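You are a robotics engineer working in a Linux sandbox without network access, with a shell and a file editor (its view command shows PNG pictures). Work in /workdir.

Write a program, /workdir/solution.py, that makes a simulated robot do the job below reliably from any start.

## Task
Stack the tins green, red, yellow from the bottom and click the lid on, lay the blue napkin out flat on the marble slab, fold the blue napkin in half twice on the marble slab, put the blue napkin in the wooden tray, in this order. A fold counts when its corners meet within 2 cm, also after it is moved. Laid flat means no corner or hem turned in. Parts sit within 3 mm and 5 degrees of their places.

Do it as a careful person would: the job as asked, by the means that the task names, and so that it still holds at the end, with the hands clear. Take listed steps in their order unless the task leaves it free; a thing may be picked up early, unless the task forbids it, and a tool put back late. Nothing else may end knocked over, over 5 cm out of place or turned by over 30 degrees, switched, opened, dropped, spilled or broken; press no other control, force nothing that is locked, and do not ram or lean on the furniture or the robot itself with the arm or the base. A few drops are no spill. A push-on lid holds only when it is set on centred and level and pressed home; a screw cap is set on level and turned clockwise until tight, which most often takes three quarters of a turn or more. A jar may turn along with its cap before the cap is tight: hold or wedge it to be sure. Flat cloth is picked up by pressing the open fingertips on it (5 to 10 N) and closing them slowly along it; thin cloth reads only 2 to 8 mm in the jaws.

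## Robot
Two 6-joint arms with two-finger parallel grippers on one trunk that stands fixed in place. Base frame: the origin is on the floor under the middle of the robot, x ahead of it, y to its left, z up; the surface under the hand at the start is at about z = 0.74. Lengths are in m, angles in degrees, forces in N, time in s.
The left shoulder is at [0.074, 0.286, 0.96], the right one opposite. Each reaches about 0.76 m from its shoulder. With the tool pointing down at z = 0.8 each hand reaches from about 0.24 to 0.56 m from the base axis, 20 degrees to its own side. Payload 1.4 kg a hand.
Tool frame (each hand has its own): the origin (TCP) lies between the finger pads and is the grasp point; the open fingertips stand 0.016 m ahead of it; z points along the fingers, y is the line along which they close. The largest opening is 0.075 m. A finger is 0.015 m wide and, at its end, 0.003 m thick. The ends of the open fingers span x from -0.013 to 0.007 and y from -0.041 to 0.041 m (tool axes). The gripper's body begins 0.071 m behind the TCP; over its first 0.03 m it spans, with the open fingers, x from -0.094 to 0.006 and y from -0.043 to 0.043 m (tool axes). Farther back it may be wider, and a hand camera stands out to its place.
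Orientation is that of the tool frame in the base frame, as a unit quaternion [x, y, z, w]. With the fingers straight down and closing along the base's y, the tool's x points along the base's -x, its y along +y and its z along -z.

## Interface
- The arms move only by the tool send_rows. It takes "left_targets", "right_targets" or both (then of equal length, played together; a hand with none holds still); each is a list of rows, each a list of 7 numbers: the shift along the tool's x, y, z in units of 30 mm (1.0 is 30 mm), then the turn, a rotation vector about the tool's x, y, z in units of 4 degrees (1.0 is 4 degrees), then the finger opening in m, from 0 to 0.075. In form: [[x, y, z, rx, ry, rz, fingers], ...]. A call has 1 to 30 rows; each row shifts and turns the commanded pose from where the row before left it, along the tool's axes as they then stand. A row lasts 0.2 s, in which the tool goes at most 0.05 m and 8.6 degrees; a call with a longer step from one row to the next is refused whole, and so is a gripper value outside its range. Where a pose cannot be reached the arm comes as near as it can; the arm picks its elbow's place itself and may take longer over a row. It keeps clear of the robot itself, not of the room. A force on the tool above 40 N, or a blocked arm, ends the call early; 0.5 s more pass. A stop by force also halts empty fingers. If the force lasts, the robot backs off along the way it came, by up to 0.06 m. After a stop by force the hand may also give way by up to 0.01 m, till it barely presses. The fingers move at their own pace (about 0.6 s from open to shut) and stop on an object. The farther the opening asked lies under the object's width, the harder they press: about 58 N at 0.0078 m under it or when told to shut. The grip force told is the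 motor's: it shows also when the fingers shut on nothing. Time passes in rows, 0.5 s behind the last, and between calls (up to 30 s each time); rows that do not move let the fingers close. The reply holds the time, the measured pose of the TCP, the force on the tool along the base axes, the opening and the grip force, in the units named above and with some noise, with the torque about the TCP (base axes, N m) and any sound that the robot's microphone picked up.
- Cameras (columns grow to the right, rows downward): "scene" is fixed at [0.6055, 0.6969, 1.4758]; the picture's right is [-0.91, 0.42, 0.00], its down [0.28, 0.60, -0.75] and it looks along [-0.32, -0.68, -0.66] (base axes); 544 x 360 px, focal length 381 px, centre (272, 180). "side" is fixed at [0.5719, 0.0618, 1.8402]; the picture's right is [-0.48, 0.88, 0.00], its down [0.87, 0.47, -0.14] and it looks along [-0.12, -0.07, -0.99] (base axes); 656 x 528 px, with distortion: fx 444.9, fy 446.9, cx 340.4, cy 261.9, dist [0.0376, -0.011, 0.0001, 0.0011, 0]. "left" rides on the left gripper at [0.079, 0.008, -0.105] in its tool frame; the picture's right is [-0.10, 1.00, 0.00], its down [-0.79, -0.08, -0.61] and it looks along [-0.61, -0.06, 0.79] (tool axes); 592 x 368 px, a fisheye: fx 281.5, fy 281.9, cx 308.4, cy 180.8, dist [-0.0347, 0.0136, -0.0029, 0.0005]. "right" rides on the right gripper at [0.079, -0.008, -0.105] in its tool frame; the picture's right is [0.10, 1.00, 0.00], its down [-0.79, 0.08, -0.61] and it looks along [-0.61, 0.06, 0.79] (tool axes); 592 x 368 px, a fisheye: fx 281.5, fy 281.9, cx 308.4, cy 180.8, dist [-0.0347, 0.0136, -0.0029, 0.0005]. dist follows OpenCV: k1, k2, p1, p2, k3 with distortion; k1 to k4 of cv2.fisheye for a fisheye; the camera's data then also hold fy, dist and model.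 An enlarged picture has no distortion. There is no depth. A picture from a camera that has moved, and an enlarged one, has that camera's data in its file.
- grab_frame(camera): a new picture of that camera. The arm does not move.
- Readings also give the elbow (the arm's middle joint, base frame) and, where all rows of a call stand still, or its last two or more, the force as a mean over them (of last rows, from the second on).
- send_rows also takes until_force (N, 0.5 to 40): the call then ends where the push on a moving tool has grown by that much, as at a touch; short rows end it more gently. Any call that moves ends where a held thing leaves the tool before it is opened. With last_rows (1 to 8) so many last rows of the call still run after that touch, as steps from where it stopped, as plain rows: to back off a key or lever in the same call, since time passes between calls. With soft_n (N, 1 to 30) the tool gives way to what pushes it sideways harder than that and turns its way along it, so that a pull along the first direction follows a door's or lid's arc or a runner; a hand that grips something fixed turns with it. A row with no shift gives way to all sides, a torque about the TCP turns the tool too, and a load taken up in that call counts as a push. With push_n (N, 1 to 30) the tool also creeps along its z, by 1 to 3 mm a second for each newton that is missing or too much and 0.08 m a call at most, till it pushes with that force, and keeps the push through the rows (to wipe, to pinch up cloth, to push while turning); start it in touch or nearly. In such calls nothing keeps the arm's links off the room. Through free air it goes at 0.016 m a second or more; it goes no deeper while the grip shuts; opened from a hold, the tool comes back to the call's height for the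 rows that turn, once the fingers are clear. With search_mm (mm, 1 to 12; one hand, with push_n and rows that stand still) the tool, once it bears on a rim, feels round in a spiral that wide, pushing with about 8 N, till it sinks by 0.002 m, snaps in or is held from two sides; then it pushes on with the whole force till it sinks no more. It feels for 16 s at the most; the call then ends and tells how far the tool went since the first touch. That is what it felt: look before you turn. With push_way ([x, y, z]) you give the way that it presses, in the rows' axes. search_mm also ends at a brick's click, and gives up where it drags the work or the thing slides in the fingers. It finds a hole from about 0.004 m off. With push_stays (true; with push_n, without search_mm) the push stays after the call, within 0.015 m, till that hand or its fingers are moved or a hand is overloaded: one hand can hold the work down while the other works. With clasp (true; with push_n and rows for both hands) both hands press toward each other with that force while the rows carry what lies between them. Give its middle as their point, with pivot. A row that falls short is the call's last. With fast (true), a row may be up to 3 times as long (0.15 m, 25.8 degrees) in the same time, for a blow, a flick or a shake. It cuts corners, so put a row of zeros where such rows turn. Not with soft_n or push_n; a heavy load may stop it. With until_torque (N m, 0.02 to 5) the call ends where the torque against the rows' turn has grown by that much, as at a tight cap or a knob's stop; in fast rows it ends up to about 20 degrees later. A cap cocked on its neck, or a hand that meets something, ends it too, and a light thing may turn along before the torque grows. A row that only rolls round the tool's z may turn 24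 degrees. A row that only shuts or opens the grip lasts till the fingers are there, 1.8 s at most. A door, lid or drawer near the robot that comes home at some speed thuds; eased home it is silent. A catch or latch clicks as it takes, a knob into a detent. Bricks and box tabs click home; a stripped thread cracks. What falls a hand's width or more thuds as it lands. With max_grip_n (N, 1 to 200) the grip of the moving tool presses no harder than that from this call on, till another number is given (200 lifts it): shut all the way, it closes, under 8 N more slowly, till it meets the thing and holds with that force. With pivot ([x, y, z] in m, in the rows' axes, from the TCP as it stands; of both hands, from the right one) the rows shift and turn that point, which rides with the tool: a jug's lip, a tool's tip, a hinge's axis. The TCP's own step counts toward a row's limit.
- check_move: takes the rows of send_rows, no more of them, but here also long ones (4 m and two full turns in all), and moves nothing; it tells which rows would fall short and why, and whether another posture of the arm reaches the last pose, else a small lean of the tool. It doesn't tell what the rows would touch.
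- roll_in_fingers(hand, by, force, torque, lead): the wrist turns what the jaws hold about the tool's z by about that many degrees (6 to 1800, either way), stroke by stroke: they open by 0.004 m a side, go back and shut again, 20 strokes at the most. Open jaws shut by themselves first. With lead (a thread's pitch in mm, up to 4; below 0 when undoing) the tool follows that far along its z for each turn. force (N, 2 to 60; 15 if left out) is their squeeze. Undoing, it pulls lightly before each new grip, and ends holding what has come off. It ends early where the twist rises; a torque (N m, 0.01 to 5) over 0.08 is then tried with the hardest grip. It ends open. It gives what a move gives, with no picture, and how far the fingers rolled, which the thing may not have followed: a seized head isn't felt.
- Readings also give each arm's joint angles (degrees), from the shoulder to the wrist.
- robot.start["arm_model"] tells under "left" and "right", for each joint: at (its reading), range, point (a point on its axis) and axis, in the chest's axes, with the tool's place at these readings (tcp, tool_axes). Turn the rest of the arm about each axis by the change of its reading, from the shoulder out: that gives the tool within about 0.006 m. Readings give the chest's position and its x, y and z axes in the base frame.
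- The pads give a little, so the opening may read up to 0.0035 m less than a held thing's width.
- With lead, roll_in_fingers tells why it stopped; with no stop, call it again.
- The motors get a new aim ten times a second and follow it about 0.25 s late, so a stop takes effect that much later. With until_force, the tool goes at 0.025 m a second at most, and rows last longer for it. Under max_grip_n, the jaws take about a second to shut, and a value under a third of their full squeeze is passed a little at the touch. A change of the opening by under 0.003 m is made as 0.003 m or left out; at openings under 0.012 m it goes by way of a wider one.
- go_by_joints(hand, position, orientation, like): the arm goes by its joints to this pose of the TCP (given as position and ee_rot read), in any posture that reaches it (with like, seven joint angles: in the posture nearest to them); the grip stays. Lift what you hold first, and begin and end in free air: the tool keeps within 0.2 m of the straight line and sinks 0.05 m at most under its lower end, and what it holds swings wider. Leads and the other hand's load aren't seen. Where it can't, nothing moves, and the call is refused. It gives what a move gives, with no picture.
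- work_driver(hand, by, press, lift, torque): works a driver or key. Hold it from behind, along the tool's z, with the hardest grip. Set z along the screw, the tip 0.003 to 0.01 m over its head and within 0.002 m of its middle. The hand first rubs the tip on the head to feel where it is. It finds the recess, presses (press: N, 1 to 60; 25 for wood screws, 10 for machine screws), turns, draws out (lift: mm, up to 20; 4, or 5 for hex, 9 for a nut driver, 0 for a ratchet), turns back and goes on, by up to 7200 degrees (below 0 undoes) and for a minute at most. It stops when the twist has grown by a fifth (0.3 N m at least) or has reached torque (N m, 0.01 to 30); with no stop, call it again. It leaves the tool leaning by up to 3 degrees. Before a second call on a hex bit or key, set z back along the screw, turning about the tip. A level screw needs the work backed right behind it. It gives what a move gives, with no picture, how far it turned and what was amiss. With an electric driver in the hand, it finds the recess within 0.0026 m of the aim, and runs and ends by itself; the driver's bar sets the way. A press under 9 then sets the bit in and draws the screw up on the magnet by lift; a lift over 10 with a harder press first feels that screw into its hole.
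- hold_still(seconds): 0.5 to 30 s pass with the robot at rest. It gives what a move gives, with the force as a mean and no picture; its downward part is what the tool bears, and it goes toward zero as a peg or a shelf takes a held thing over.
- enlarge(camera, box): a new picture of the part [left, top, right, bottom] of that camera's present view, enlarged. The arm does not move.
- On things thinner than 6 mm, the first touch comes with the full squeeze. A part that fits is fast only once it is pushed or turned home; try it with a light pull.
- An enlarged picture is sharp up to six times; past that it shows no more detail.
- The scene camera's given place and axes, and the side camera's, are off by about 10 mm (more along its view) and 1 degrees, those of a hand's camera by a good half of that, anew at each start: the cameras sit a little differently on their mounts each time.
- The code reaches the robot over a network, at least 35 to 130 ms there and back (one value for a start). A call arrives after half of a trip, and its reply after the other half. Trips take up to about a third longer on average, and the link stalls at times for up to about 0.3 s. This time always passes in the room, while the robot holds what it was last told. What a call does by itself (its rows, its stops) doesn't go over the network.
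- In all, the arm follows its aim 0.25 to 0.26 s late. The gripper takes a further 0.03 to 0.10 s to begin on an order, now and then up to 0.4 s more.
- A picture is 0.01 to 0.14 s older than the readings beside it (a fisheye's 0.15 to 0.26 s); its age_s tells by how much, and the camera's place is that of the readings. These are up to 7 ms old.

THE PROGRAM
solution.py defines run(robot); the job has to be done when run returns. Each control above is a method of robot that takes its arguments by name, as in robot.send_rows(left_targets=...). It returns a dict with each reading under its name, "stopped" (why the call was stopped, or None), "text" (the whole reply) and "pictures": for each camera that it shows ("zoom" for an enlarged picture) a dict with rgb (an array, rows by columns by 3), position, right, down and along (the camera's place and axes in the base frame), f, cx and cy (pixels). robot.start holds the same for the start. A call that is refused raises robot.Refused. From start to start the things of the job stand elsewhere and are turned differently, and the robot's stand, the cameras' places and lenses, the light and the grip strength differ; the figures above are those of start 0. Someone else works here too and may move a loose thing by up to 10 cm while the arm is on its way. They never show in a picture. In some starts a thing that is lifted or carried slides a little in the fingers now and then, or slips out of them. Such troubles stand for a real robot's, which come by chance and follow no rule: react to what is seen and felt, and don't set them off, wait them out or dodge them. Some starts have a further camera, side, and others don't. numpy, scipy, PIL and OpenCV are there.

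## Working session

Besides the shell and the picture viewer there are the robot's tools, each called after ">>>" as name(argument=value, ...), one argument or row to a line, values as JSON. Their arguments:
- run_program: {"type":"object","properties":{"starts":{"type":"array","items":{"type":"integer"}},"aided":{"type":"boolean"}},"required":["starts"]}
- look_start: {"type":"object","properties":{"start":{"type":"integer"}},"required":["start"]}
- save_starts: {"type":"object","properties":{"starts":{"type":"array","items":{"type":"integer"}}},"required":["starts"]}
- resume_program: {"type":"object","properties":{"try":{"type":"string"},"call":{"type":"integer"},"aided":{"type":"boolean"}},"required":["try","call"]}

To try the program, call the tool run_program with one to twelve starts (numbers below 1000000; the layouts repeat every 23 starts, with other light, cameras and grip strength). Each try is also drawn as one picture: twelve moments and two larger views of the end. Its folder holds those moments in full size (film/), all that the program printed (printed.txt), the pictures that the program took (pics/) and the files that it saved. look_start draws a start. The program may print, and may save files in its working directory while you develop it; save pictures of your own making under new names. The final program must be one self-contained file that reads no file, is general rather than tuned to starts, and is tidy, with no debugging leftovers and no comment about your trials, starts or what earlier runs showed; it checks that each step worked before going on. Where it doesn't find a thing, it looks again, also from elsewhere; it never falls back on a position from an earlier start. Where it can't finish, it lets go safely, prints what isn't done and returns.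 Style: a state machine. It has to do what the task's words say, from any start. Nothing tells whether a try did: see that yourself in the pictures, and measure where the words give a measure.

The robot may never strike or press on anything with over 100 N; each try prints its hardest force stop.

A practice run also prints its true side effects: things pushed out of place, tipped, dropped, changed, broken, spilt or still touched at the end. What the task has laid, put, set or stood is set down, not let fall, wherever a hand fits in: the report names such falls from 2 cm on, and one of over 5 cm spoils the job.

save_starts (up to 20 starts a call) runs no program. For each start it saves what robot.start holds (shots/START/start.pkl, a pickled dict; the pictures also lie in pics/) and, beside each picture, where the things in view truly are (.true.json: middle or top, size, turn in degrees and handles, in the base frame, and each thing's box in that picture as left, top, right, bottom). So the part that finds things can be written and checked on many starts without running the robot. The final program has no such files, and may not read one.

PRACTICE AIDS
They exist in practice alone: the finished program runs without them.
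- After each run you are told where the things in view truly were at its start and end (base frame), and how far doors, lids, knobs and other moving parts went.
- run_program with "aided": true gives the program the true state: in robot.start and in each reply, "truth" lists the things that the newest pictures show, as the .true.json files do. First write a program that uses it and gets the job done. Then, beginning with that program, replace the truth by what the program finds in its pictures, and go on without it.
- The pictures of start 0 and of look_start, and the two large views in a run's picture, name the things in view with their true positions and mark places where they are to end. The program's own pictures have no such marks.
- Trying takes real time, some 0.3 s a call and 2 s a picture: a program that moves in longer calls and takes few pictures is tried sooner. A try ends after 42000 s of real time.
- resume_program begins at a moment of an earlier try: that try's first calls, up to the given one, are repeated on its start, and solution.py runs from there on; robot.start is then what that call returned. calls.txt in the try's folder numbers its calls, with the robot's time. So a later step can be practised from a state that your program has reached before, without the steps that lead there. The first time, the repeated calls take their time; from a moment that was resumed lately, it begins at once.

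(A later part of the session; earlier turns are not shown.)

```bash
cd /workdir && cat src/c_rig.py
```

```text
# ---------------------------------------------------------------- the arms

# Balls that wrap the hand: x, y, z from the shut fingertips, the share of the opening that adds to y, and the radius.
HAND_BALLS = np.array([[x, side * y, z, side / 2, radius]
                       for x, y, z, radius in [(-0.003, 0.001, -0.012, 0.012), (-0.014, 0.003, -0.042, 0.021),
                                               (-0.015, 0.008, -0.078, 0.025), (-0.07, 0.008, -0.078, 0.025)]
                       for side in (-1, 1)] + [[0.083, 0, -0.128, 0, 0.025], [-0.044, 0, -0.11, 0, 0.05]])
ARM_RADII = np.r_[HAND_BALLS[:, 4], 0.045, 0.045, 0.05, 0.045, 0.045, 0.055, 0.045, 0.045, 0.055]
NO_ARM = np.zeros((len(ARM_RADII), 3))
OPEN_FINGERTIPS = np.array([[0.0064, -0.039, -0.001], [0.0064, 0.039, -0.001]])
FINGER_SHAPE = np.array([[0.009, -0.002, 0.002], [0.009, 0.006, 0.002], [-0.008, -0.002, 0.002],
                         [-0.06, -0.002, -0.085], [0.004, -0.002, -0.085], [0.004, 0.03, -0.085]])
PALM_SHAPE = np.array(list(itertools.product((-0.094, 0.008), (-0.046, 0.046), (-0.08, -0.117))))


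def arms_apart(balls, others):
    squares = np.sum(balls ** 2, -1)[..., None] + np.sum(others ** 2, -1)[..., None, :] - 2 * balls @ np.swapaxes(others, -1, -2)
    return (np.sqrt(np.abs(squares)) - ARM_RADII[:, None] - ARM_RADII).min((-1, -2))


class Arm:
    """One arm: its readings, what it was last told, and how its true pose differs from the read one."""

    # Spreads of the calibrated errors: joint zeros, sag per N m, the camera's mount and the arm's.
    SPREAD = np.r_[np.radians([0.6, 0.6, 0.6, 3, 2.5, 3]), np.radians([0.01, 0.04, 0.04, 0.3, 0.3, 0.3]),
                   [0.008] * 3, np.radians([0.5] * 3), [0.004] * 3, np.radians([0.3, 1.0, 0.1])]
    SAG = np.radians([0, 0.14, 0, 0.35, 0.7, 0])
    PLAY = np.radians(0.12)

    def __init__(self, name, start):
        self.name = name
        chest = pose(np.array(start["chest axes"]).T, start["chest position"])
        self.chain = Chain(start["arm_model"][name], chest)
        self.lens = View(start["pictures"][name])
        self.mount = inverse(self.chain.tool) @ self.lens.frame
        self.errors = np.zeros(len(self.SPREAD))
        self.play = np.zeros(6)
        self.balance = np.ones(3, np.float32)
        self.read(start)
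        self.aim = self.angles
        self.jaw = self.opening

    def read(self, reply):
        axes = Rotation.from_quat(reply[self.name + "_ee_rot"]).as_matrix()
        self.angles = self.chain.solve(pose(axes, reply[self.name + "_position"] + TIP_AHEAD * axes[:, 2]))[0]
        self.opening = float(np.clip(reply[self.name + "_opening"], 0, JAW_OPEN))
        self.posture = {key: [float(value) for value in reply[f"{self.name}_{reading}"]]
                        for key, reading in (("position", "position"), ("orientation", "ee_rot"), ("like", "joint angles"))}
        self.force = np.array(reply.get(self.name + "_mean force", reply[self.name + "_wrist_force"]))

    def _bend(self, angles, errors):
        """True minus read joint angles."""
        hand = self.chain.forward(angles) @ np.array([-0.04, 0, -0.12, 1])
        return errors[:6] + (self.SAG + errors[6:12]) * self.chain.torques(angles, hand[..., :3], -10 * UP)

    def _stand(self, errors):
        """How the whole arm is displaced; the readings are about right in the home posture."""
        home = self.chain.forward(self.chain.home + self._bend(self.chain.home, errors))
        return shifted(small_pose(errors[18:]), self.chain.tool[:3, 3]) @ pose(np.eye(3), -home[:3, 3])

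    def true_pose(self, angles, errors=None, play=None):
        errors = self.errors if errors is None else errors
        bent = angles + self._bend(angles, errors) + (self.play if play is None else play)
        return self._stand(errors) @ self.chain.forward(bent)

    def camera_in_hand(self, errors=None):
        errors = self.errors if errors is None else errors
        return self.mount @ small_pose(errors[12:18])

    def solve(self, target):
        """The joint readings at which the hand truly has a pose, and the degrees of room there."""
        angles, room = self.chain.solve(inverse(self._stand(self.errors)) @ target)
        angles = angles - self._bend(angles, self.errors) - self.play
        return angles, np.minimum(self.chain.solve(self.chain.forward(angles))[1], room + 2)

    @property
    def pose(self):
        return self.true_pose(self.angles)

    @property
    def tip(self):
        return self.pose[:3, 3]

    def shifted_aims(self, shifts):
        return self.solve(shifted(self.true_pose(self.aim), shifts))[0]

    def pushing(self, targets, force):
        """The aims with which the soft joints exert a force at the fingertips in these poses."""
        angles = self.solve(targets)[0]
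        return angles + self.chain.torques(angles, targets[..., :3, 3], force) / JOINT_STIFFNESS

    def rows(self, track, openings):
        """The rows for send_rows that lead through a list of joint aims."""
        poses = self.chain.forward(track) @ pose(np.eye(3), -TIP_AHEAD * UP)
        steps = inverse(poses[:-1]) @ poses[1:]
        return np.c_[steps[:, :3, 3] / 0.03, np.degrees(rotvec_of(steps[:, :3, :3])) / 4, np.broadcast_to(openings, len(steps))]

    def outward(self, point):
        return bearing(point - self.chain.foot)

    def distance(self, point):
        return norm(level(point - self.chain.foot))

    def balls(self, angles, opening=None):
        """The middles of balls with ARM_RADII that wrap the arm, from the fingertips to the shoulder."""
        points, axes = self.chain.joints(angles)
        shoulder, elbow, knuckle, wrist = np.moveaxis(points[..., 1:5, :], -2, 0)
        motor = wrist - 0.06 * self.chain.signs[4] * axes[..., 4, :]
        limbs = np.stack([motor, wrist, *np.linspace(knuckle, elbow, 4), *np.linspace(elbow, shoulder, 4)[1:]], -2)
        hand = HAND_BALLS[:, :3] + HAND_BALLS[:, 3:4] * [0, self.opening if opening is None else opening, 0]
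        return np.concatenate([apply(self.true_pose(angles), hand), limbs], -2)


class Rig:
    """Both arms with their cameras, and what they have to keep clear of."""

    def __init__(self, robot):
        self.robot = robot
        self.arms = self.left, self.right = [Arm(name, robot.start) for name in HANDS]
        self.slab, self.tray = None, None
        self.posts = {"mast": (2 * UP, 0.04)}
        self.sounds = ""
        self.random = np.random.default_rng(0)

    def other(self, arm):
        return self.right if arm is self.left else self.left

    def nearer(self, point):
        return min(self.arms, key=lambda arm: arm.distance(point))

    @property
    def table(self):
        return TABLE_HEIGHT if self.slab is None else self.slab.centre[2] - SLAB_THICKNESS

    def on_surface(self, points):
        heights = SLAB_THICKNESS * (self.slab.beyond(level(points)) < 0)
        if self.tray is not None:
            beyond = self.tray.beyond(level(points))
            heights = np.select([beyond < -TRAY_WALL, beyond < 0], [TRAY_FLOOR, TRAY_HEIGHT], heights)
        return at_height(points, self.table + heights)

    # ------------------------------------------------------------ keeping clear

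    def clearance(self, arm, angles, opening=JAW_OPEN, ignore=(), other_balls=None):
        """The least distance of the arm from the table, the robot and the upright things in posts."""
        balls, other = arm.balls(angles, opening), self.other(arm)
        others = other.balls(other.angles) if other_balls is None else other_balls
        hand, both_radii = slice(len(HAND_BALLS)), ARM_RADII[:, None] + ARM_RADII
        past_trunk = np.where(LEFT, np.abs(balls), balls) - np.abs(arm.chain.foot) - [0.11, 0.12, -0.05]
        gaps = [(balls[..., 4:, 2] - ARM_RADII[4:]).min(-1) - self.table - TRAY_HEIGHT + 0.004,
                arms_apart(balls, others),
                (norm(balls[..., hand, None, :] - balls[..., None, -3:, :]) - both_radii[hand, -3:]).min((-1, -2)) - 0.015,
                (norm(np.maximum(past_trunk, 0)) - ARM_RADII)[..., :-3].min(-1)]
        for name, (top, radius) in self.posts.items():
            if name not in ignore:
                beside, above = norm(level(balls - top)) - radius, balls[..., 2] - top[2]
                gaps.append((np.hypot(np.maximum(beside, 0), np.maximum(above, 0)) - ARM_RADII).min(-1))
        return np.min(gaps, axis=0)

    def strain(self, arm, targets, opening, ignore=(), other_balls=None):
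        """A cost for poses: small in easy reach, infinite out of reach or too close to something."""
        angles, room = arm.solve(targets)
        clear = self.clearance(arm, angles, opening, ignore, other_balls)
        cost = np.maximum(12 - room, 0) / 12 + np.maximum(0.025 - clear, 0) / 0.025
        return np.where((room > 2) & (clear > 0.004), cost, np.inf)

    @staticmethod
    def cheapest_route(arm, options, costs, start):
        """Picks one pose from each row of options so that costs and joint travel are least; returns poses and cost."""
        totals, previous, choices = np.zeros(1), arm.solve(start)[0][None], []
        for angles, cost in zip(arm.solve(options)[0], costs):
            ways = totals + 10 * cdist(angles, previous, "sqeuclidean")
            totals, previous = ways.min(1) + cost, angles
            choices.append(ways.argmin(1))
        picks = [totals.argmin()]
        for choice in choices[:0:-1]:
            picks.insert(0, choice[picks[0]])
        return options[np.arange(len(options)), picks], totals.min()

    # ------------------------------------------------------------ moving

    def note(self, reply):
        for arm in self.arms:
            arm.read(reply)
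        self.sounds += " ".join(line for line in reply["text"].splitlines() if line.startswith("heard"))

    def wait(self, seconds=0.5):
        self.note(self.robot.hold_still(seconds=seconds))

    def send(self, tracks, jaws=None):
        """Plays one list of joint aims per arm, a row each; a step that is too long for a row is halved."""
        tracks = {arm: np.array([arm.aim, *track]) for arm, track in tracks.items()}
        rows = {arm: arm.rows(track, (jaws or {}).get(arm, arm.jaw)) for arm, track in tracks.items()}
        too_long = np.any([(norm(steps[:, :3]) > 1.63) | (norm(steps[:, 3:6]) > 2.1) for steps in rows.values()], axis=0)
        if too_long.any():
            long = np.flatnonzero(too_long)
            return self.send({arm: np.insert(track[1:], long, (track[long] + track[long + 1]) / 2, 0) for arm, track in tracks.items()},
                             {arm: np.repeat(steps[:, 6], 1 + too_long) for arm, steps in rows.items()})
        for first in range(0, len(too_long), 30):
            reply = self.robot.send_rows(**{arm.name + "_targets": rows[arm][first:first + 30].tolist() for arm in rows})
            self.note(reply)
            for arm, track in tracks.items():
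                arm.aim, arm.jaw = track[:first + 31][-1], rows[arm][:first + 30][-1, 6]
            if reply["stopped"] or "out of reach" in reply["text"]:
                for arm in tracks:
                    self.relax(arm)
            if reply["stopped"]:
                raise Setback(reply["stopped"])

    def relax(self, arm):
        """Aims an arm at where it is, so that the aim from which rows count is known again."""
        arm.aim = arm.angles
        with contextlib.suppress(self.robot.Refused):
            self.note(self.robot.go_by_joints(hand=arm.name, **arm.posture))

    def swing(self, goals, pace=0.045):
        """Moves arms straight in joint space."""
        count = 1
        while True:
            tracks = {arm: np.linspace(arm.aim, goal, count + 1) for arm, goal in goals.items()}
            steps = [gap(arm.chain.forward(track[:-1]), arm.chain.forward(track[1:])) for arm, track in tracks.items()]
            excess = max(max(way.max() / pace, angle.max() / 8) for way, angle in steps)
            if excess <= 1:
                return self.send({arm: track[1:] for arm, track in tracks.items()})
            count = int(np.ceil(count * excess))

    def follow(self, routes, pace=0.03):
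        """Moves hands together along straight lines through lists of poses; pace is in metres a row."""
        routes = {arm: np.array([arm.true_pose(arm.aim), *route]) for arm, route in routes.items()}
        needs = [np.maximum(way / pace, angle / 7) for way, angle in (gap(r[:-1], r[1:]) for r in routes.values())]
        counts = np.maximum(np.ceil(np.max(needs, axis=0)), 1).astype(int)
        tracks = {}
        for arm, route in routes.items():
            poses = np.concatenate([blend(a, b, np.arange(1, n + 1) / n) for a, b, n in zip(route, route[1:], counts)])
            angles, room = arm.solve(poses)
            if room.min() < -12:
                raise Setback(f"the {arm.name} arm cannot follow its way")
            tracks[arm] = np.clip(angles, *arm.chain.limits.T)
        self.send(tracks)

    def go(self, arm, target, pace=0.03):
        self.follow({arm: [target]}, pace)

    def travel(self, arm, target, opening=JAW_OPEN):
        """Takes an empty hand to a pose, by a detour if something is in the way."""
        self.relax(arm)
        goal, widest = arm.solve(target)[0], max(opening, arm.opening)
        arm.jaw = opening
        need = min(0.025, self.clearance(arm, np.array([arm.angles, goal]), widest).min() - 0.003)
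        if self.clearance(arm, np.linspace(arm.angles, goal, 25), widest).min() < need:
            middle = (arm.angles + goal) / 2
            vias = middle + self.random.normal(size=(200, 6)) * np.linspace(0.1, 0.6, 200)[:, None]
            vias, room = arm.chain.solve(arm.chain.forward(vias))
            vias = vias[room > 3]
            ways = np.concatenate([np.linspace(arm.angles, vias, 14), np.linspace(vias, goal, 14)])
            clear = self.clearance(arm, ways, widest).min(0)
            if clear.max() < min(need, 0.003):
                raise Setback(f"no free way for the {arm.name} arm")
            self.swing({arm: vias[np.argmax(np.minimum(clear, need) - 0.002 * norm(vias - middle))]})
        self.swing({arm: goal})

    def settle(self, targets, within=0.001, tries=8):
        """Nudges the aims until the joints' friction and sag no longer keep the hands off their poses."""
        for _ in range(tries):
            aims = {}
            for arm, target in targets.items():
                way, angle = gap(arm.pose, target)
                if way > within or angle > 1.0:
                    aims[arm] = arm.aim + np.clip(arm.solve(target)[0] - arm.angles, -0.03, 0.03)
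            if not aims:
                break
            self.swing(aims)

    def press(self, forces, rows=2, air=0.0):
        """Goes through a gap of air, then shifts the aims so that the soft joints add these forces at the fingertips."""
        tracks = {}
        for arm, force in forces.items():
            touch = arm.shifted_aims(air * unit(force))
            tracks[arm] = np.linspace(touch, touch + arm.chain.torques(arm.angles, arm.tip, force) / JOINT_STIFFNESS, rows + 1)
        self.send(tracks)

    def set_jaws(self, openings):
        self.send({arm: [arm.aim] for arm in openings}, openings)

    def rest_pose(self, arm):
        side = np.sign(arm.chain.foot[1])
        return hand_pose(at_height(arm.chain.foot + 0.27 * heading(0.7 * side), 1.03), 0.7 * side, 0.4)

    def rest(self, arm):
        if gap(arm.pose, self.rest_pose(arm))[0] > 0.03:
            self.travel(arm, self.rest_pose(arm))

    # ------------------------------------------------------------ looking

    def sight(self, arm, poses, points):
        """Which points the camera would see, past its open fingers and the other arm, from hand poses."""
        cameras = poses @ arm.camera_in_hand()
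        local = apply(inverse(cameras), points)
        across, down = np.moveaxis(local[..., :2] / np.maximum(local[..., 2:], 1e-3), -1, 0)
        past_fingers = (down < -0.16 + 0.7 * np.clip(np.abs(across) - 0.35, 0, 0.6)) | ((np.abs(across) < 0.18) & (down < 0.2))
        other = self.other(arm)
        eyes = cameras[..., None, :3, 3]
        balls = other.balls(other.angles) - eyes
        rays = unit(points - eyes)
        along = np.maximum(rays @ np.swapaxes(balls, -1, -2), 0)
        past_arm = (norm(balls)[..., None, :] ** 2 - along ** 2 > ARM_RADII ** 2)[..., 2:].all(-1)
        return past_fingers & past_arm & (np.abs(across) < 1.0) & (down > -1.05)

    def lookouts(self, arm, middle, heights, count=6000):
        """Reachable, clear hand poses around a point, and their joint angles."""
        random = self.random.uniform
        swing = arm.outward(middle) + random(-0.7, 0.7, count)
        tips = at_height(arm.chain.foot + random(0.15, 0.62, (count, 1)) * heading(swing), self.table + random(*heights, count))
        poses = hand_pose(tips, swing + random(-1.8, 1.8, count), random(0, 0.9, count), swing + random(-1.2, 1.2, count))
        poses = poses[(arm.chain.solve(poses)[1] > 7) & (tips[:, 0] > 0.24) & (np.abs(swing) < 1.2)]
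        angles = arm.solve(poses)[0]
        clear = self.clearance(arm, angles) > 0.03
        return poses[clear], angles[clear]

    def go_look(self, arm, points, steepness=1.0, away_from=None):
        """Takes an open hand to where its camera sees the points at about that sine of slope, and returns the view."""
        poses, angles = self.lookouts(arm, points.mean(0), (0.14, 0.45))
        eyes = (poses @ arm.camera_in_hand())[:, :3, 3]
        score = (4 * self.sight(arm, poses, points).mean(1) - 2 * np.abs(unit(eyes[:, None] - points)[..., 2] - steepness).mean(1)
                 - 0.05 * np.abs(angles - arm.angles).max(1))
        if away_from is not None:
            score += 3 * np.minimum(norm(eyes - away_from), 0.2)
        best = np.argsort(-score)[:30]
        direct = self.clearance(arm, np.linspace(arm.angles, angles[best], 12)[2:]).min(0) > 0.025
        for choice in best[np.argsort(-score[best] - 0.3 * direct)][::10]:
            with contextlib.suppress(Setback):
                self.travel(arm, poses[choice])
                return self.look(arm, points)
        raise Setback(f"the {arm.name} arm cannot get to where it would see")

    def snapshot(self, arm, points):
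        """An enlarged picture from a hand's camera that takes in the points, with the robot masked out."""
        self.wait()
        lens = arm.lens
        lens.frame = arm.pose @ arm.camera_in_hand()
        pixels = np.clip(lens.project(points), [60, 0], lens.size - [60, 0])
        low = np.minimum(pixels.min(0), lens.size - 100)
        box = np.r_[low, np.maximum(pixels.max(0), low + [100, 40])]
        view = View(self.robot.enlarge(camera=arm.name, box=[int(v) for v in box])["pictures"]["zoom"], arm.balance)
        view.frame = lens.frame
        view.cover(apply(arm.pose, PALM_SHAPE))
        for side in (-1, 1):
            view.cover(apply(arm.pose, (FINGER_SHAPE + [0, arm.opening / 2, 0]) * [1, side, 1]))
        other = self.other(arm)
        for middle, radius in zip(other.balls(other.angles), ARM_RADII):
            view.cover(middle + ring(0, radius) @ turn_onto(UP, middle - view.eye).T)
        return view

    def register(self, arm, view, spread, doubts):
        """Corrects a view's pose, and the arm's play with it, by the slab's edges; returns those edges."""
        def camera(play):
            return arm.true_pose(arm.angles, play=play) @ arm.camera_in_hand()

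        for doubt in doubts:
            edges = slab_edges(view, self.slab, doubt)
            arm.play = least_squares(lambda play: np.r_[edge_misfit(camera(play), edges, self.slab), play / spread],
                                     np.zeros(6), loss="soft_l1", x_scale=0.01).x
            view.frame = camera(arm.play)
        return edges

    def look(self, arm, points):
        arm.play = np.zeros(6)
        view = self.snapshot(arm, points)
        self.register(arm, view, Arm.PLAY, [0.02])
        return view

    # ------------------------------------------------------------ calibrating

    def locate_slab(self):
        """Finds the slab roughly, from the hands' present places or else from others."""
        for swing in (None, 0.0, -0.6, 0.6):
            if swing is not None:
                self.swing({arm: arm.solve(hand_pose(at_height(arm.chain.foot + 0.27 * heading(swing), 1.0), swing, 0.25))[0]
                            for arm in self.arms})
            cameras = HANDS + ("scene",)
            views = [View(self.robot.grab_frame(camera=name)["pictures"][name]) for name in cameras]
            score, slab = max((find_slab(view) for view in views), key=lambda found: found[0])
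            if score > 0.45:
                self.slab = slab
                return
        raise Setback("the marble slab is not in sight")

    def measure_fingertips(self, arm):
        """Holds the open fingers in front of the slab and returns the rays to their tips."""
        poses, angles = self.lookouts(arm, self.slab.centre, (0.12, 0.2))
        eyes = (poses @ arm.camera_in_hand())[:, None, :3, 3]
        rays = unit(apply(poses, OPEN_FINGERTIPS) - eyes)
        behind = eyes + rays * (self.slab.centre[2] - eyes[..., 2:]) / np.minimum(rays[..., 2:], -0.01)
        order = np.argsort(self.slab.beyond(behind).max(1) + 0.02 * np.abs(angles - arm.angles).max(1))
        for choice in order[:40:10]:
            self.travel(arm, poses[choice])
            tips = apply(arm.pose, OPEN_FINGERTIPS)
            view = self.snapshot(arm, apply(arm.pose, ring(0, 0.058)))
            rays = find_fingertips(view, view.project(tips))
            if rays is not None:
                return rays
        raise Setback(f"the {arm.name} fingertips cannot be made out")

    def sight_slab(self, arm, count=10):
        """Views the slab from postures that differ much; returns joint angles, view and edge rays for each."""
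        outline = self.slab.outline(8)
        poses, angles = self.lookouts(arm, self.slab.centre, (0.12, 0.35))
        seen = self.sight(arm, poses, outline).mean(1)
        good = seen >= min(0.6, np.percentile(seen, 90))
        poses, angles, chosen = poses[good], angles[good], [seen[good].argmax()]
        weights = np.array([2, 2, 1.5, 2, 2, 0.7])
        while len(chosen) < count:
            chosen.append(norm((angles[:, None] - angles[chosen]) * weights).min(1).argmax())
        sightings = []
        while chosen:
            nearest = min(chosen, key=lambda i: np.abs(angles[i] - arm.angles).max())
            chosen.remove(nearest)
            self.travel(arm, poses[nearest])
            view = self.snapshot(arm, Square(self.slab.centre, self.slab.yaw, SLAB_SIDE + 0.08).outline(4))
            edges = self.register(arm, view, 0.06, [0.13, 0.05, 0.012])
            arm.play = np.zeros(6)
            if len(set(edges[:, 0])) >= 3:
                sightings.append((arm.angles, view, edges))
        if len(sightings) < 6:
            raise Setback(f"the {arm.name} camera saw too little of the slab")
        return list(zip(*sightings))

    def calibrate(self):
        """Fits both arms' errors and the slab's place to views of the slab and of the fingertips."""
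        angles, views, edges, tips = {}, {}, {}, {}
        for arm in self.arms:
            self.rest(self.other(arm))
            angles[arm], views[arm], edges[arm] = self.sight_slab(arm)
            tips[arm] = self.measure_fingertips(arm)
        spread = np.r_[0.05, 0.05, 0.003, 0.1, Arm.SPREAD, Arm.SPREAD]

        def unpack(values):
            values = values * spread
            slab = Square(self.slab.centre + values[:3], self.slab.yaw + values[3], SLAB_SIDE)
            return slab, dict(zip(self.arms, values[4:].reshape(2, -1)))

        def cameras(arm, errors):
            return arm.true_pose(np.array(angles[arm]), errors[arm]) @ arm.camera_in_hand(errors[arm])

        def misfit(values):
            slab, errors = unpack(values)
            parts = [values]
            for arm in self.arms:
                rays = unit(apply(inverse(arm.camera_in_hand(errors[arm])), OPEN_FINGERTIPS))
                parts.append((rays - tips[arm]).ravel() / 0.002)
                parts += [edge_misfit(camera, seen, slab) / 2 for camera, seen in zip(cameras(arm, errors), edges[arm])]
            return np.concatenate(parts)

        values = np.zeros(len(spread))
        for doubt in (0.015, 0.006, 0.004):
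            values = least_squares(misfit, values, loss="soft_l1", max_nfev=25, ftol=1e-4).x
            slab, errors = unpack(values)
            for arm in self.arms:
                for view, camera in zip(views[arm], cameras(arm, errors)):
                    view.frame = camera
                edges[arm] = [slab_edges(view, slab, doubt) for view in views[arm]]
        if np.median(np.abs(misfit(values))) > 0.7 or min(sum(map(len, edges[arm])) for arm in self.arms) < 500:
            raise Setback("the views of the slab do not agree")
        self.slab = slab
        for arm in self.arms:
            arm.errors = errors[arm]
            arm.balance = arm.balance * white_balance(views[arm], slab)
```

```bash
cd /workdir && cat src/a_geometry.py src/b1_view.py
```

```text
"""Stacks and closes a tiffin, then spreads a napkin, folds it twice and puts it in the tray.

Everything is measured with the hand cameras. The marble slab serves as the target against
which the arms are calibrated, and as the reference in every later picture.
"""
import collections
import contextlib
import functools
import itertools
from dataclasses import dataclass

import cv2
import numpy as np
from scipy import ndimage
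from scipy.optimize import least_squares
from scipy.spatial.distance import cdist
from scipy.spatial.transform import Rotation

HANDS = ("left", "right")
AHEAD, LEFT, UP = np.eye(3)
FINGERS_DOWN = np.diag([-1.0, 1.0, -1.0])

TABLE_HEIGHT = 0.74
SLAB_SIDE, SLAB_THICKNESS = 0.37, 0.01
MARBLE_TINT = np.array([1.06, 1.0, 0.87])

# A tin is placed by the middle line of its bead, the lid by its outer edge.
RIM_RADIUS, RIM_HEIGHT, BEAD_RADIUS = 0.0428, 0.0445, 0.00175
LID_RADIUS, LID_HEIGHT, KNOB_HEIGHT = 0.045, 0.0065, 0.0215
TIN_PITCH, LID_PITCH = 0.04, 0.002
SCAN_STEP = 0.00025

NAPKIN_SIDE, FOLD_TOLERANCE = 0.31, 0.013
CHECK_PITCH, STRIPE_WIDTH = NAPKIN_SIDE / 10, 0.008
TRAY_SIDE, TRAY_WALL, TRAY_FLOOR, TRAY_HEIGHT = 0.215, 0.005, 0.005, 0.022

JAW_OPEN = 0.075
TIP_AHEAD = 0.016
JOINT_STIFFNESS = np.array([75.0, 75.0, 75.0, 10.0, 10.0, 10.0])


class Setback(Exception):
    """A step did not work out; the job may look again and retry."""


# ---------------------------------------------------------------- geometry

def norm(v):
    return np.linalg.norm(v, axis=-1)


def unit(v):
    v = np.asarray(v, float)
    return v / np.maximum(norm(v), 1e-12)[..., None]


def turn(rotvec):
    rotvec = np.array(rotvec, float)
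    return Rotation.from_rotvec(rotvec.reshape(-1, 3)).as_matrix().reshape(rotvec.shape + (3,))


def rotvec_of(matrix):
    return Rotation.from_matrix(matrix).as_rotvec()


def turn_onto(a, b):
    """The smallest rotation that takes direction a to direction b."""
    a, b = unit(a), unit(b)
    axis = np.cross(a, b)
    return turn(unit(axis) * np.arctan2(norm(axis), a @ b))


def pose(axes, origin):
    origin = np.asarray(origin, float)
    result = np.zeros(np.broadcast_shapes(np.shape(axes)[:-2], origin.shape[:-1]) + (4, 4))
    result[..., :3, :3], result[..., :3, 3], result[..., 3, 3] = axes, origin, 1
    return result


def small_pose(six):
    return pose(turn(six[3:6]), six[:3])


def inverse(frame):
    back = np.swapaxes(frame[..., :3, :3], -1, -2)
    return pose(back, -(back @ frame[..., :3, 3:])[..., 0])


def apply(frame, points):
    """Points given in a frame, in its parent's axes; a stack of frames gives a stack of point lists."""
    origin = frame[:3, 3] if frame.ndim == 2 else frame[..., None, :3, 3]
    return np.asarray(points, float) @ np.swapaxes(frame[..., :3, :3], -1, -2) + origin


def shifted(frame, shift):
    return pose(frame[..., :3, :3], frame[..., :3, 3] + shift)


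def blend(a, b, shares):
    shares = np.asarray(shares)[..., None]
    axes = a[:3, :3] @ turn(shares * rotvec_of(a[:3, :3].T @ b[:3, :3]))
    return pose(axes, a[:3, 3] + shares * (b[:3, 3] - a[:3, 3]))


def gap(a, b):
    """Distance (m) and angle (degrees) between two poses."""
    step = inverse(a) @ b
    return norm(step[..., :3, 3]), np.degrees(norm(rotvec_of(step[..., :3, :3])))


def at_height(xy, z):
    xy = np.asarray(xy, float)[..., :2]
    return np.concatenate([xy, np.broadcast_to(z, xy.shape[:-1])[..., None]], axis=-1)


def level(v):
    return at_height(v, 0.0)


def heading(angle):
    return np.stack([np.cos(angle), np.sin(angle), np.zeros_like(angle, float)], axis=-1)


def bearing(v):
    return np.arctan2(v[..., 1], v[..., 0])


def wrap(angle, period=2 * np.pi):
    return (angle + period / 2) % period - period / 2


def yawed(angle):
    return turn(np.asarray(angle)[..., None] * UP)


def ring(centre, radius, count=12):
    return centre + radius * heading(np.arange(count) * 2 * np.pi / count)


def disc(centre, radius):
    return np.concatenate([ring(centre, radius), ring(centre, 0.6 * radius, 8), ring(centre, 0.25 * radius, 4)])


def combinations(*ranges):
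    return [axis.ravel() for axis in np.meshgrid(*ranges, indexing="ij")]


def hand_pose(tip, yaw, tilt, towards=None):
    """Fingers down at tip, the camera facing yaw, then tilted to point towards a bearing (yaw if none)."""
    axis = np.cross(heading(yaw if towards is None else towards), UP)
    return pose(turn(axis * np.asarray(tilt)[..., None]) @ yawed(yaw) @ FINGERS_DOWN, tip)


@dataclass
class Square:
    """A level square, given by the middle of its top."""
    centre: np.ndarray
    yaw: float
    side: float

    def outward(self, index):
        return heading(self.yaw + np.asarray(index) * np.pi / 2)

    def outline(self, per_side=1):
        sides, shares = combinations(np.arange(4), np.linspace(-1, 1, per_side, endpoint=False))
        return self.centre + self.side / 2 * (self.outward(sides) + shares[:, None] * self.outward(sides + 1))

    def beyond(self, points):
        """How far points lie outside of the square, seen from above."""
        return np.abs((points - self.centre) @ self.outward([0, 1]).T).max(-1) - self.side / 2


# ---------------------------------------------------------------- arm kinematics

class Chain:
    """One arm up to the point between its fingertips: a turret, three parallel hinges, a yaw and a roll."""

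    def __init__(self, model, chest):
        used = [i for i, axis in enumerate(model["axis"]) if norm(axis) > 0.5]
        self.home = np.radians(model["at"])[used]
        self.limits = np.radians(model["range"])[used]
        self.points = apply(chest, model["point"])[used]
        self.axes = unit(np.array(model["axis"])[used] @ chest[:3, :3].T)
        tool_axes = turn(rotvec_of(np.array(model["tool_axes"]).T))
        self.tool = chest @ pose(tool_axes, model["tcp"] + TIP_AHEAD * tool_axes[:, 2])
        self.foot = self.points[0]
        along = np.linalg.lstsq(np.c_[self.axes[4], -self.axes[5]], self.points[5] - self.points[4], rcond=None)[0]
        self.points[4] = self.points[5] = self.points[5] + along[1] * self.axes[5]
        self.wrist_in_tool = apply(inverse(self.tool), self.points[5])
        outward = unit(np.cross(self.axes[1], UP))
        outward *= np.sign(outward @ (self.points[3] - self.foot))
        flat = np.c_[(self.points - self.foot) @ outward, self.points[:, 2]]
        self.shoulder = flat[1]
        self.lengths = norm(np.diff(flat[1:5], axis=0))
        hinge, last_link = np.cross(outward, UP), unit(self.points[4] - self.points[3])
        natural = [UP, hinge, hinge, hinge, np.cross(last_link, hinge), self.tool[:3, 2]]
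        self.signs = np.sign(np.sum(self.axes * natural, axis=1))
        self.zero = self.home - self.signs * self._natural_angles(self.tool)[0]

    def links(self, angles):
        """The motion of each link from its home place."""
        turns = turn(self.axes * (angles - self.home)[..., None])
        steps = pose(turns, self.points - (turns @ self.points[..., None])[..., 0])
        return np.stack(list(itertools.accumulate(np.moveaxis(steps, -3, 0), np.matmul)), axis=-3)

    def forward(self, angles):
        return self.links(angles)[..., 5, :, :] @ self.tool

    def joints(self, angles):
        """A point on each joint's axis, and the axes."""
        links = self.links(angles)
        turns = links[..., :3, :3]
        return (turns @ self.points[..., None])[..., 0] + links[..., :3, 3], (turns @ self.axes[..., None])[..., 0]

    def torques(self, angles, point, force):
        """The joint torques that exert a force at a point of the hand."""
        points, axes = self.joints(angles)
        return np.sum(np.cross(point[..., None, :] - points, force) * axes, -1)

    def _natural_angles(self, tool):
        x_axis, z_axis = tool[..., :3, 0], tool[..., :3, 2]
        wrist = tool[..., :3, :3] @ self.wrist_in_tool + tool[..., :3, 3]
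        swing = bearing(wrist - self.foot)
        outward = heading(swing)
        hinge = np.cross(outward, UP)
        pitch = np.arctan2(z_axis[..., 2], np.sum(z_axis * outward, -1))
        yaw = np.arcsin(np.clip(np.sum(z_axis * hinge, -1), -1, 1))
        yaw_axis = unit(np.cross(z_axis, hinge))
        roll = np.arctan2(np.sum(np.cross(yaw_axis, x_axis) * z_axis, -1), np.sum(yaw_axis * x_axis, -1))
        upper, fore, last = self.lengths
        reach = norm((wrist - self.foot)[..., :2]) - last * np.cos(pitch) - self.shoulder[0]
        rise = wrist[..., 2] - last * np.sin(pitch) - self.shoulder[1]
        cosine = (reach ** 2 + rise ** 2 - upper ** 2 - fore ** 2) / (2 * upper * fore)
        bend = -np.arccos(np.clip(cosine, -1, 1))
        lift = np.arctan2(rise, reach) - np.arctan2(fore * np.sin(bend), upper + fore * np.cos(bend))
        return np.stack([swing, lift, bend, wrap(pitch - lift - bend), yaw, roll], -1), cosine

    def solve(self, tool):
        """Joint angles for tool poses, and the degrees left to the nearest limit or to a straight elbow."""
        natural, cosine = self._natural_angles(tool)
        angles = self.zero + self.signs * natural
        room = np.minimum(angles - self.limits[:, 0], self.limits[:, 1] - angles).min(-1)
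        elbow_room = -natural[..., 2] - np.radians(12) - 3 * np.maximum(cosine - 1, 0)
        return angles, np.degrees(np.minimum(room, elbow_room))


# ---------------------------------------------------------------- pictures

class View:
    """A picture with its lens and the pose from which it was taken."""

    def __init__(self, picture, balance=(1, 1, 1)):
        self.rgb = np.asarray(picture["rgb"] * np.asarray(balance), np.float32)
        self.glare = 240 * balance[0]
        self.size = np.array(self.rgb.shape[1::-1])
        self.focal = np.array([picture["f"], picture.get("fy", picture["f"])])
        self.centre = np.array([picture["cx"], picture["cy"]]) - 0.5
        self.fisheye = [*picture["dist"][::-1], 1] if picture.get("model") == "fisheye" else None
        axes = np.c_[picture["right"], picture["down"], picture["along"]]
        self.frame = pose(turn(rotvec_of(axes)), picture["position"])
        self.free = np.ones(self.rgb.shape[:2], np.uint8)

    @property
    def eye(self):
        return self.frame[:3, 3]

    def pixels(self, local):
        if self.fisheye is None:
            return local[..., :2] / np.maximum(local[..., 2:], 1e-3) * self.focal + self.centre
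        angle = np.arctan2(norm(local[..., :2]), local[..., 2])
        bent = angle * np.polyval(self.fisheye, angle ** 2)
        return unit(local[..., :2]) * bent[..., None] * self.focal + self.centre

    def project(self, points):
        return self.pixels(apply(inverse(self.frame), points))

    def rays(self, pixels):
        """Directions in the camera's axes."""
        plane = (np.asarray(pixels, float) - self.centre) / self.focal
        if self.fisheye is None:
            return unit(at_height(plane, 1.0))
        angles = np.linspace(0, 1.5, 400)
        angle = np.interp(norm(plane), angles * np.polyval(self.fisheye, angles ** 2), angles)
        return at_height(unit(plane) * np.sin(angle)[..., None], np.cos(angle))

    def read(self, pixels, image=None):
        image = self.rgb if image is None else image
        places = np.clip(pixels, -9, 3e4).astype(np.float32).reshape(-1, pixels.shape[-2], 2)
        return cv2.remap(image, places, None, cv2.INTER_LINEAR).reshape(pixels.shape[:-1] + image.shape[2:])

    def sample(self, points, image=None):
        return self.read(self.project(points), image)

    def shows(self, points):
        return self.sample(points, self.free) > 0

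    def cover(self, points):
        """Marks what lies behind the convex body with these corners as hidden."""
        local = apply(inverse(self.frame), points)
        local = local[local[:, 2] > 0.01]
        if len(local) > 2:
            cv2.fillConvexPoly(self.free, cv2.convexHull(self.pixels(local).round().astype(np.int32)), 0)


class Plan:
    """A square grid on a level plane, for looking at pictures from above."""

    def __init__(self, centre, reach, cell):
        self.cell = cell
        self.origin = np.asarray(centre) - [reach, reach, 0]
        count = int(round(2 * reach / cell)) + 1
        self.points = self.place(np.dstack(np.meshgrid(np.arange(count), np.arange(count))))

    def place(self, cells):
        return self.origin + level(np.asarray(cells) * self.cell)

    def cells(self, points):
        return (points - self.origin)[..., :2] / self.cell

    def best(self, score):
        return self.points[np.unravel_index(np.argmax(score), score.shape)]


def peak_offset(before, peak, after):
    """Where the parabola through three samples has its top, from the middle one."""
    return 0.5 * (before - after) / np.minimum(before - 2 * peak + after, -1e-9)


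# ---------------------------------------------------------------- the slab and the fingertips

def looks_like_marble(rgb):
    red, green, blue = np.moveaxis(rgb, -1, 0)
    return (blue > 0.64 * red) & (blue < 1.1 * red) & (green > 105) & (green > 0.8 * red)


def looks_like_wood(rgb):
    red, green, blue = np.moveaxis(rgb, -1, 0)
    return (blue < 0.62 * red) & (red > 70) & (green > 0.58 * red) & (green < 0.95 * red)


def best_square(plan, votes, side):
    """The square with most votes inside and fewest around it, after its score (1 at best)."""
    best = (-np.inf, None)
    for yaw in np.radians(np.arange(-45, 45, 3)):
        patch = Plan(np.zeros(3), round(0.9 * side / plan.cell) * plan.cell, plan.cell)
        beyond = Square(np.zeros(3), yaw, side).beyond(patch.points)
        inside, around = beyond < 0, (beyond >= 0) & (beyond < 0.08 * side)
        score = cv2.filter2D(votes, -1, (inside / inside.sum() - around / around.sum()) / 2)
        if score.max() > best[0]:
            best = (score.max(), Square(plan.best(score), yaw, side))
    return best


def find_slab(view):
    """The slab's rough place in a view, and how well a marble square on wood fits there."""
    plan = Plan([0.45, 0.0, TABLE_HEIGHT + SLAB_THICKNESS], 0.8, 0.008)
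    rgb = view.sample(plan.points)
    return best_square(plan, (looks_like_marble(rgb) * 1.0 - looks_like_wood(rgb)) * view.shows(plan.points), SLAB_SIDE)


def slab_edges(view, slab, doubt):
    """Rays to the slab's top edges, sought within doubt (radians): rows of side number and direction."""
    found = [np.zeros((0, 4))]
    steps = np.arange(-2 * int(doubt * view.focal[0]) - 36, 2 * int(doubt * view.focal[0]) + 37) / 2
    for side in range(4):
        out, along = slab.outward([side, side + 1])
        edge = slab.centre + slab.side * (out / 2 + np.linspace(-0.475, 0.475, 50)[:, None] * along)
        start = view.project(edge)
        across = unit(view.project(edge + 0.002 * along) - start)[:, ::-1] * [1, -1]
        across *= np.sign(np.sum(across * (view.project(edge + 0.002 * out) - start), 1))[:, None]
        scan = start[:, None] + across[:, None] * steps[:, None]
        rgb = view.read(scan)
        smooth = ndimage.uniform_filter1d(rgb, 8, axis=1)
        fall = -ndimage.gaussian_filter1d(rgb[..., 2], 1.6, axis=1, order=1)
        likely = ((fall > 4) & (fall > np.roll(fall, 1, 1)) & (fall >= np.roll(fall, -1, 1))
                  & np.roll(looks_like_marble(smooth), 8, 1) & np.roll(looks_like_wood(smooth), -26, 1)
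                  & (ndimage.minimum_filter1d(view.read(scan, view.free), 25, axis=1) > 0))
        likely[:, :30] = likely[:, -30:] = False
        rows = np.flatnonzero(likely.any(1))
        if len(rows) < 8:
            continue
        at = np.argmax(fall * likely, 1)[rows]
        offset = steps[at] + peak_offset(fall[rows, at - 1], fall[rows, at], fall[rows, at + 1]) / 2
        rays = view.rays(start[rows] + across[rows] * offset[:, None])
        first, second = np.triu_indices(len(rays), 4)
        in_line = np.abs(unit(np.cross(rays[first], rays[second])) @ rays.T) < 0.0015
        rays = rays[in_line[in_line.sum(1).argmax()]]
        if len(rays) >= 8:
            found.append(np.c_[np.full(len(rays), side), rays])
    return np.concatenate(found)


def edge_misfit(frame, edges, slab):
    """The angles by which edge rays from a camera pose miss the slab's edges, in units of their noise."""
    out, along = slab.outward(edges[:, 0]), slab.outward(edges[:, 0] + 1)
    normals = unit(np.cross(slab.centre + slab.side / 2 * out - frame[:3, 3], along))
    return np.sum(normals * (edges[:, 1:] @ frame[:3, :3].T), 1) / 0.002


def white_balance(views, slab):
    """Gains for the colour channels that give the marble its usual tint."""
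    rgb = np.array([view.sample(Plan(slab.centre, 0.12, 0.01).points) for view in views])
    rgb = rgb[looks_like_marble(rgb) & (rgb.max(-1) < 245)]
    return MARBLE_TINT / np.median(rgb / rgb[:, 1:2], axis=0)


def find_fingertips(view, expected):
    """Rays to the two dark fingertips seen against the slab near the expected pixels, or None."""
    grey = cv2.GaussianBlur(view.rgb.mean(2), (0, 0), 1.0)
    reach = int(0.16 * view.focal[0])
    tips = []
    for column, row in expected.round().astype(int):
        left, top = max(column - reach, 0), max(row - reach, 0)
        patch = grey[top:row + reach, left:column + reach]
        bright, dark = np.percentile(patch, [70, 1])
        if dark > 0.6 * bright:
            return None
        labels, _ = ndimage.label(patch < (bright + dark) / 2)
        rows, columns = np.nonzero(labels == np.bincount(labels[-1], labels[-1] > 0).argmax())
        if rows.min() < 3:
            return None
        end = rows <= rows.min() + 0.008 * view.focal[0]
        tips.append([left + columns[end].mean(), top + rows.min() - 0.5])
    return view.rays(tips)
```

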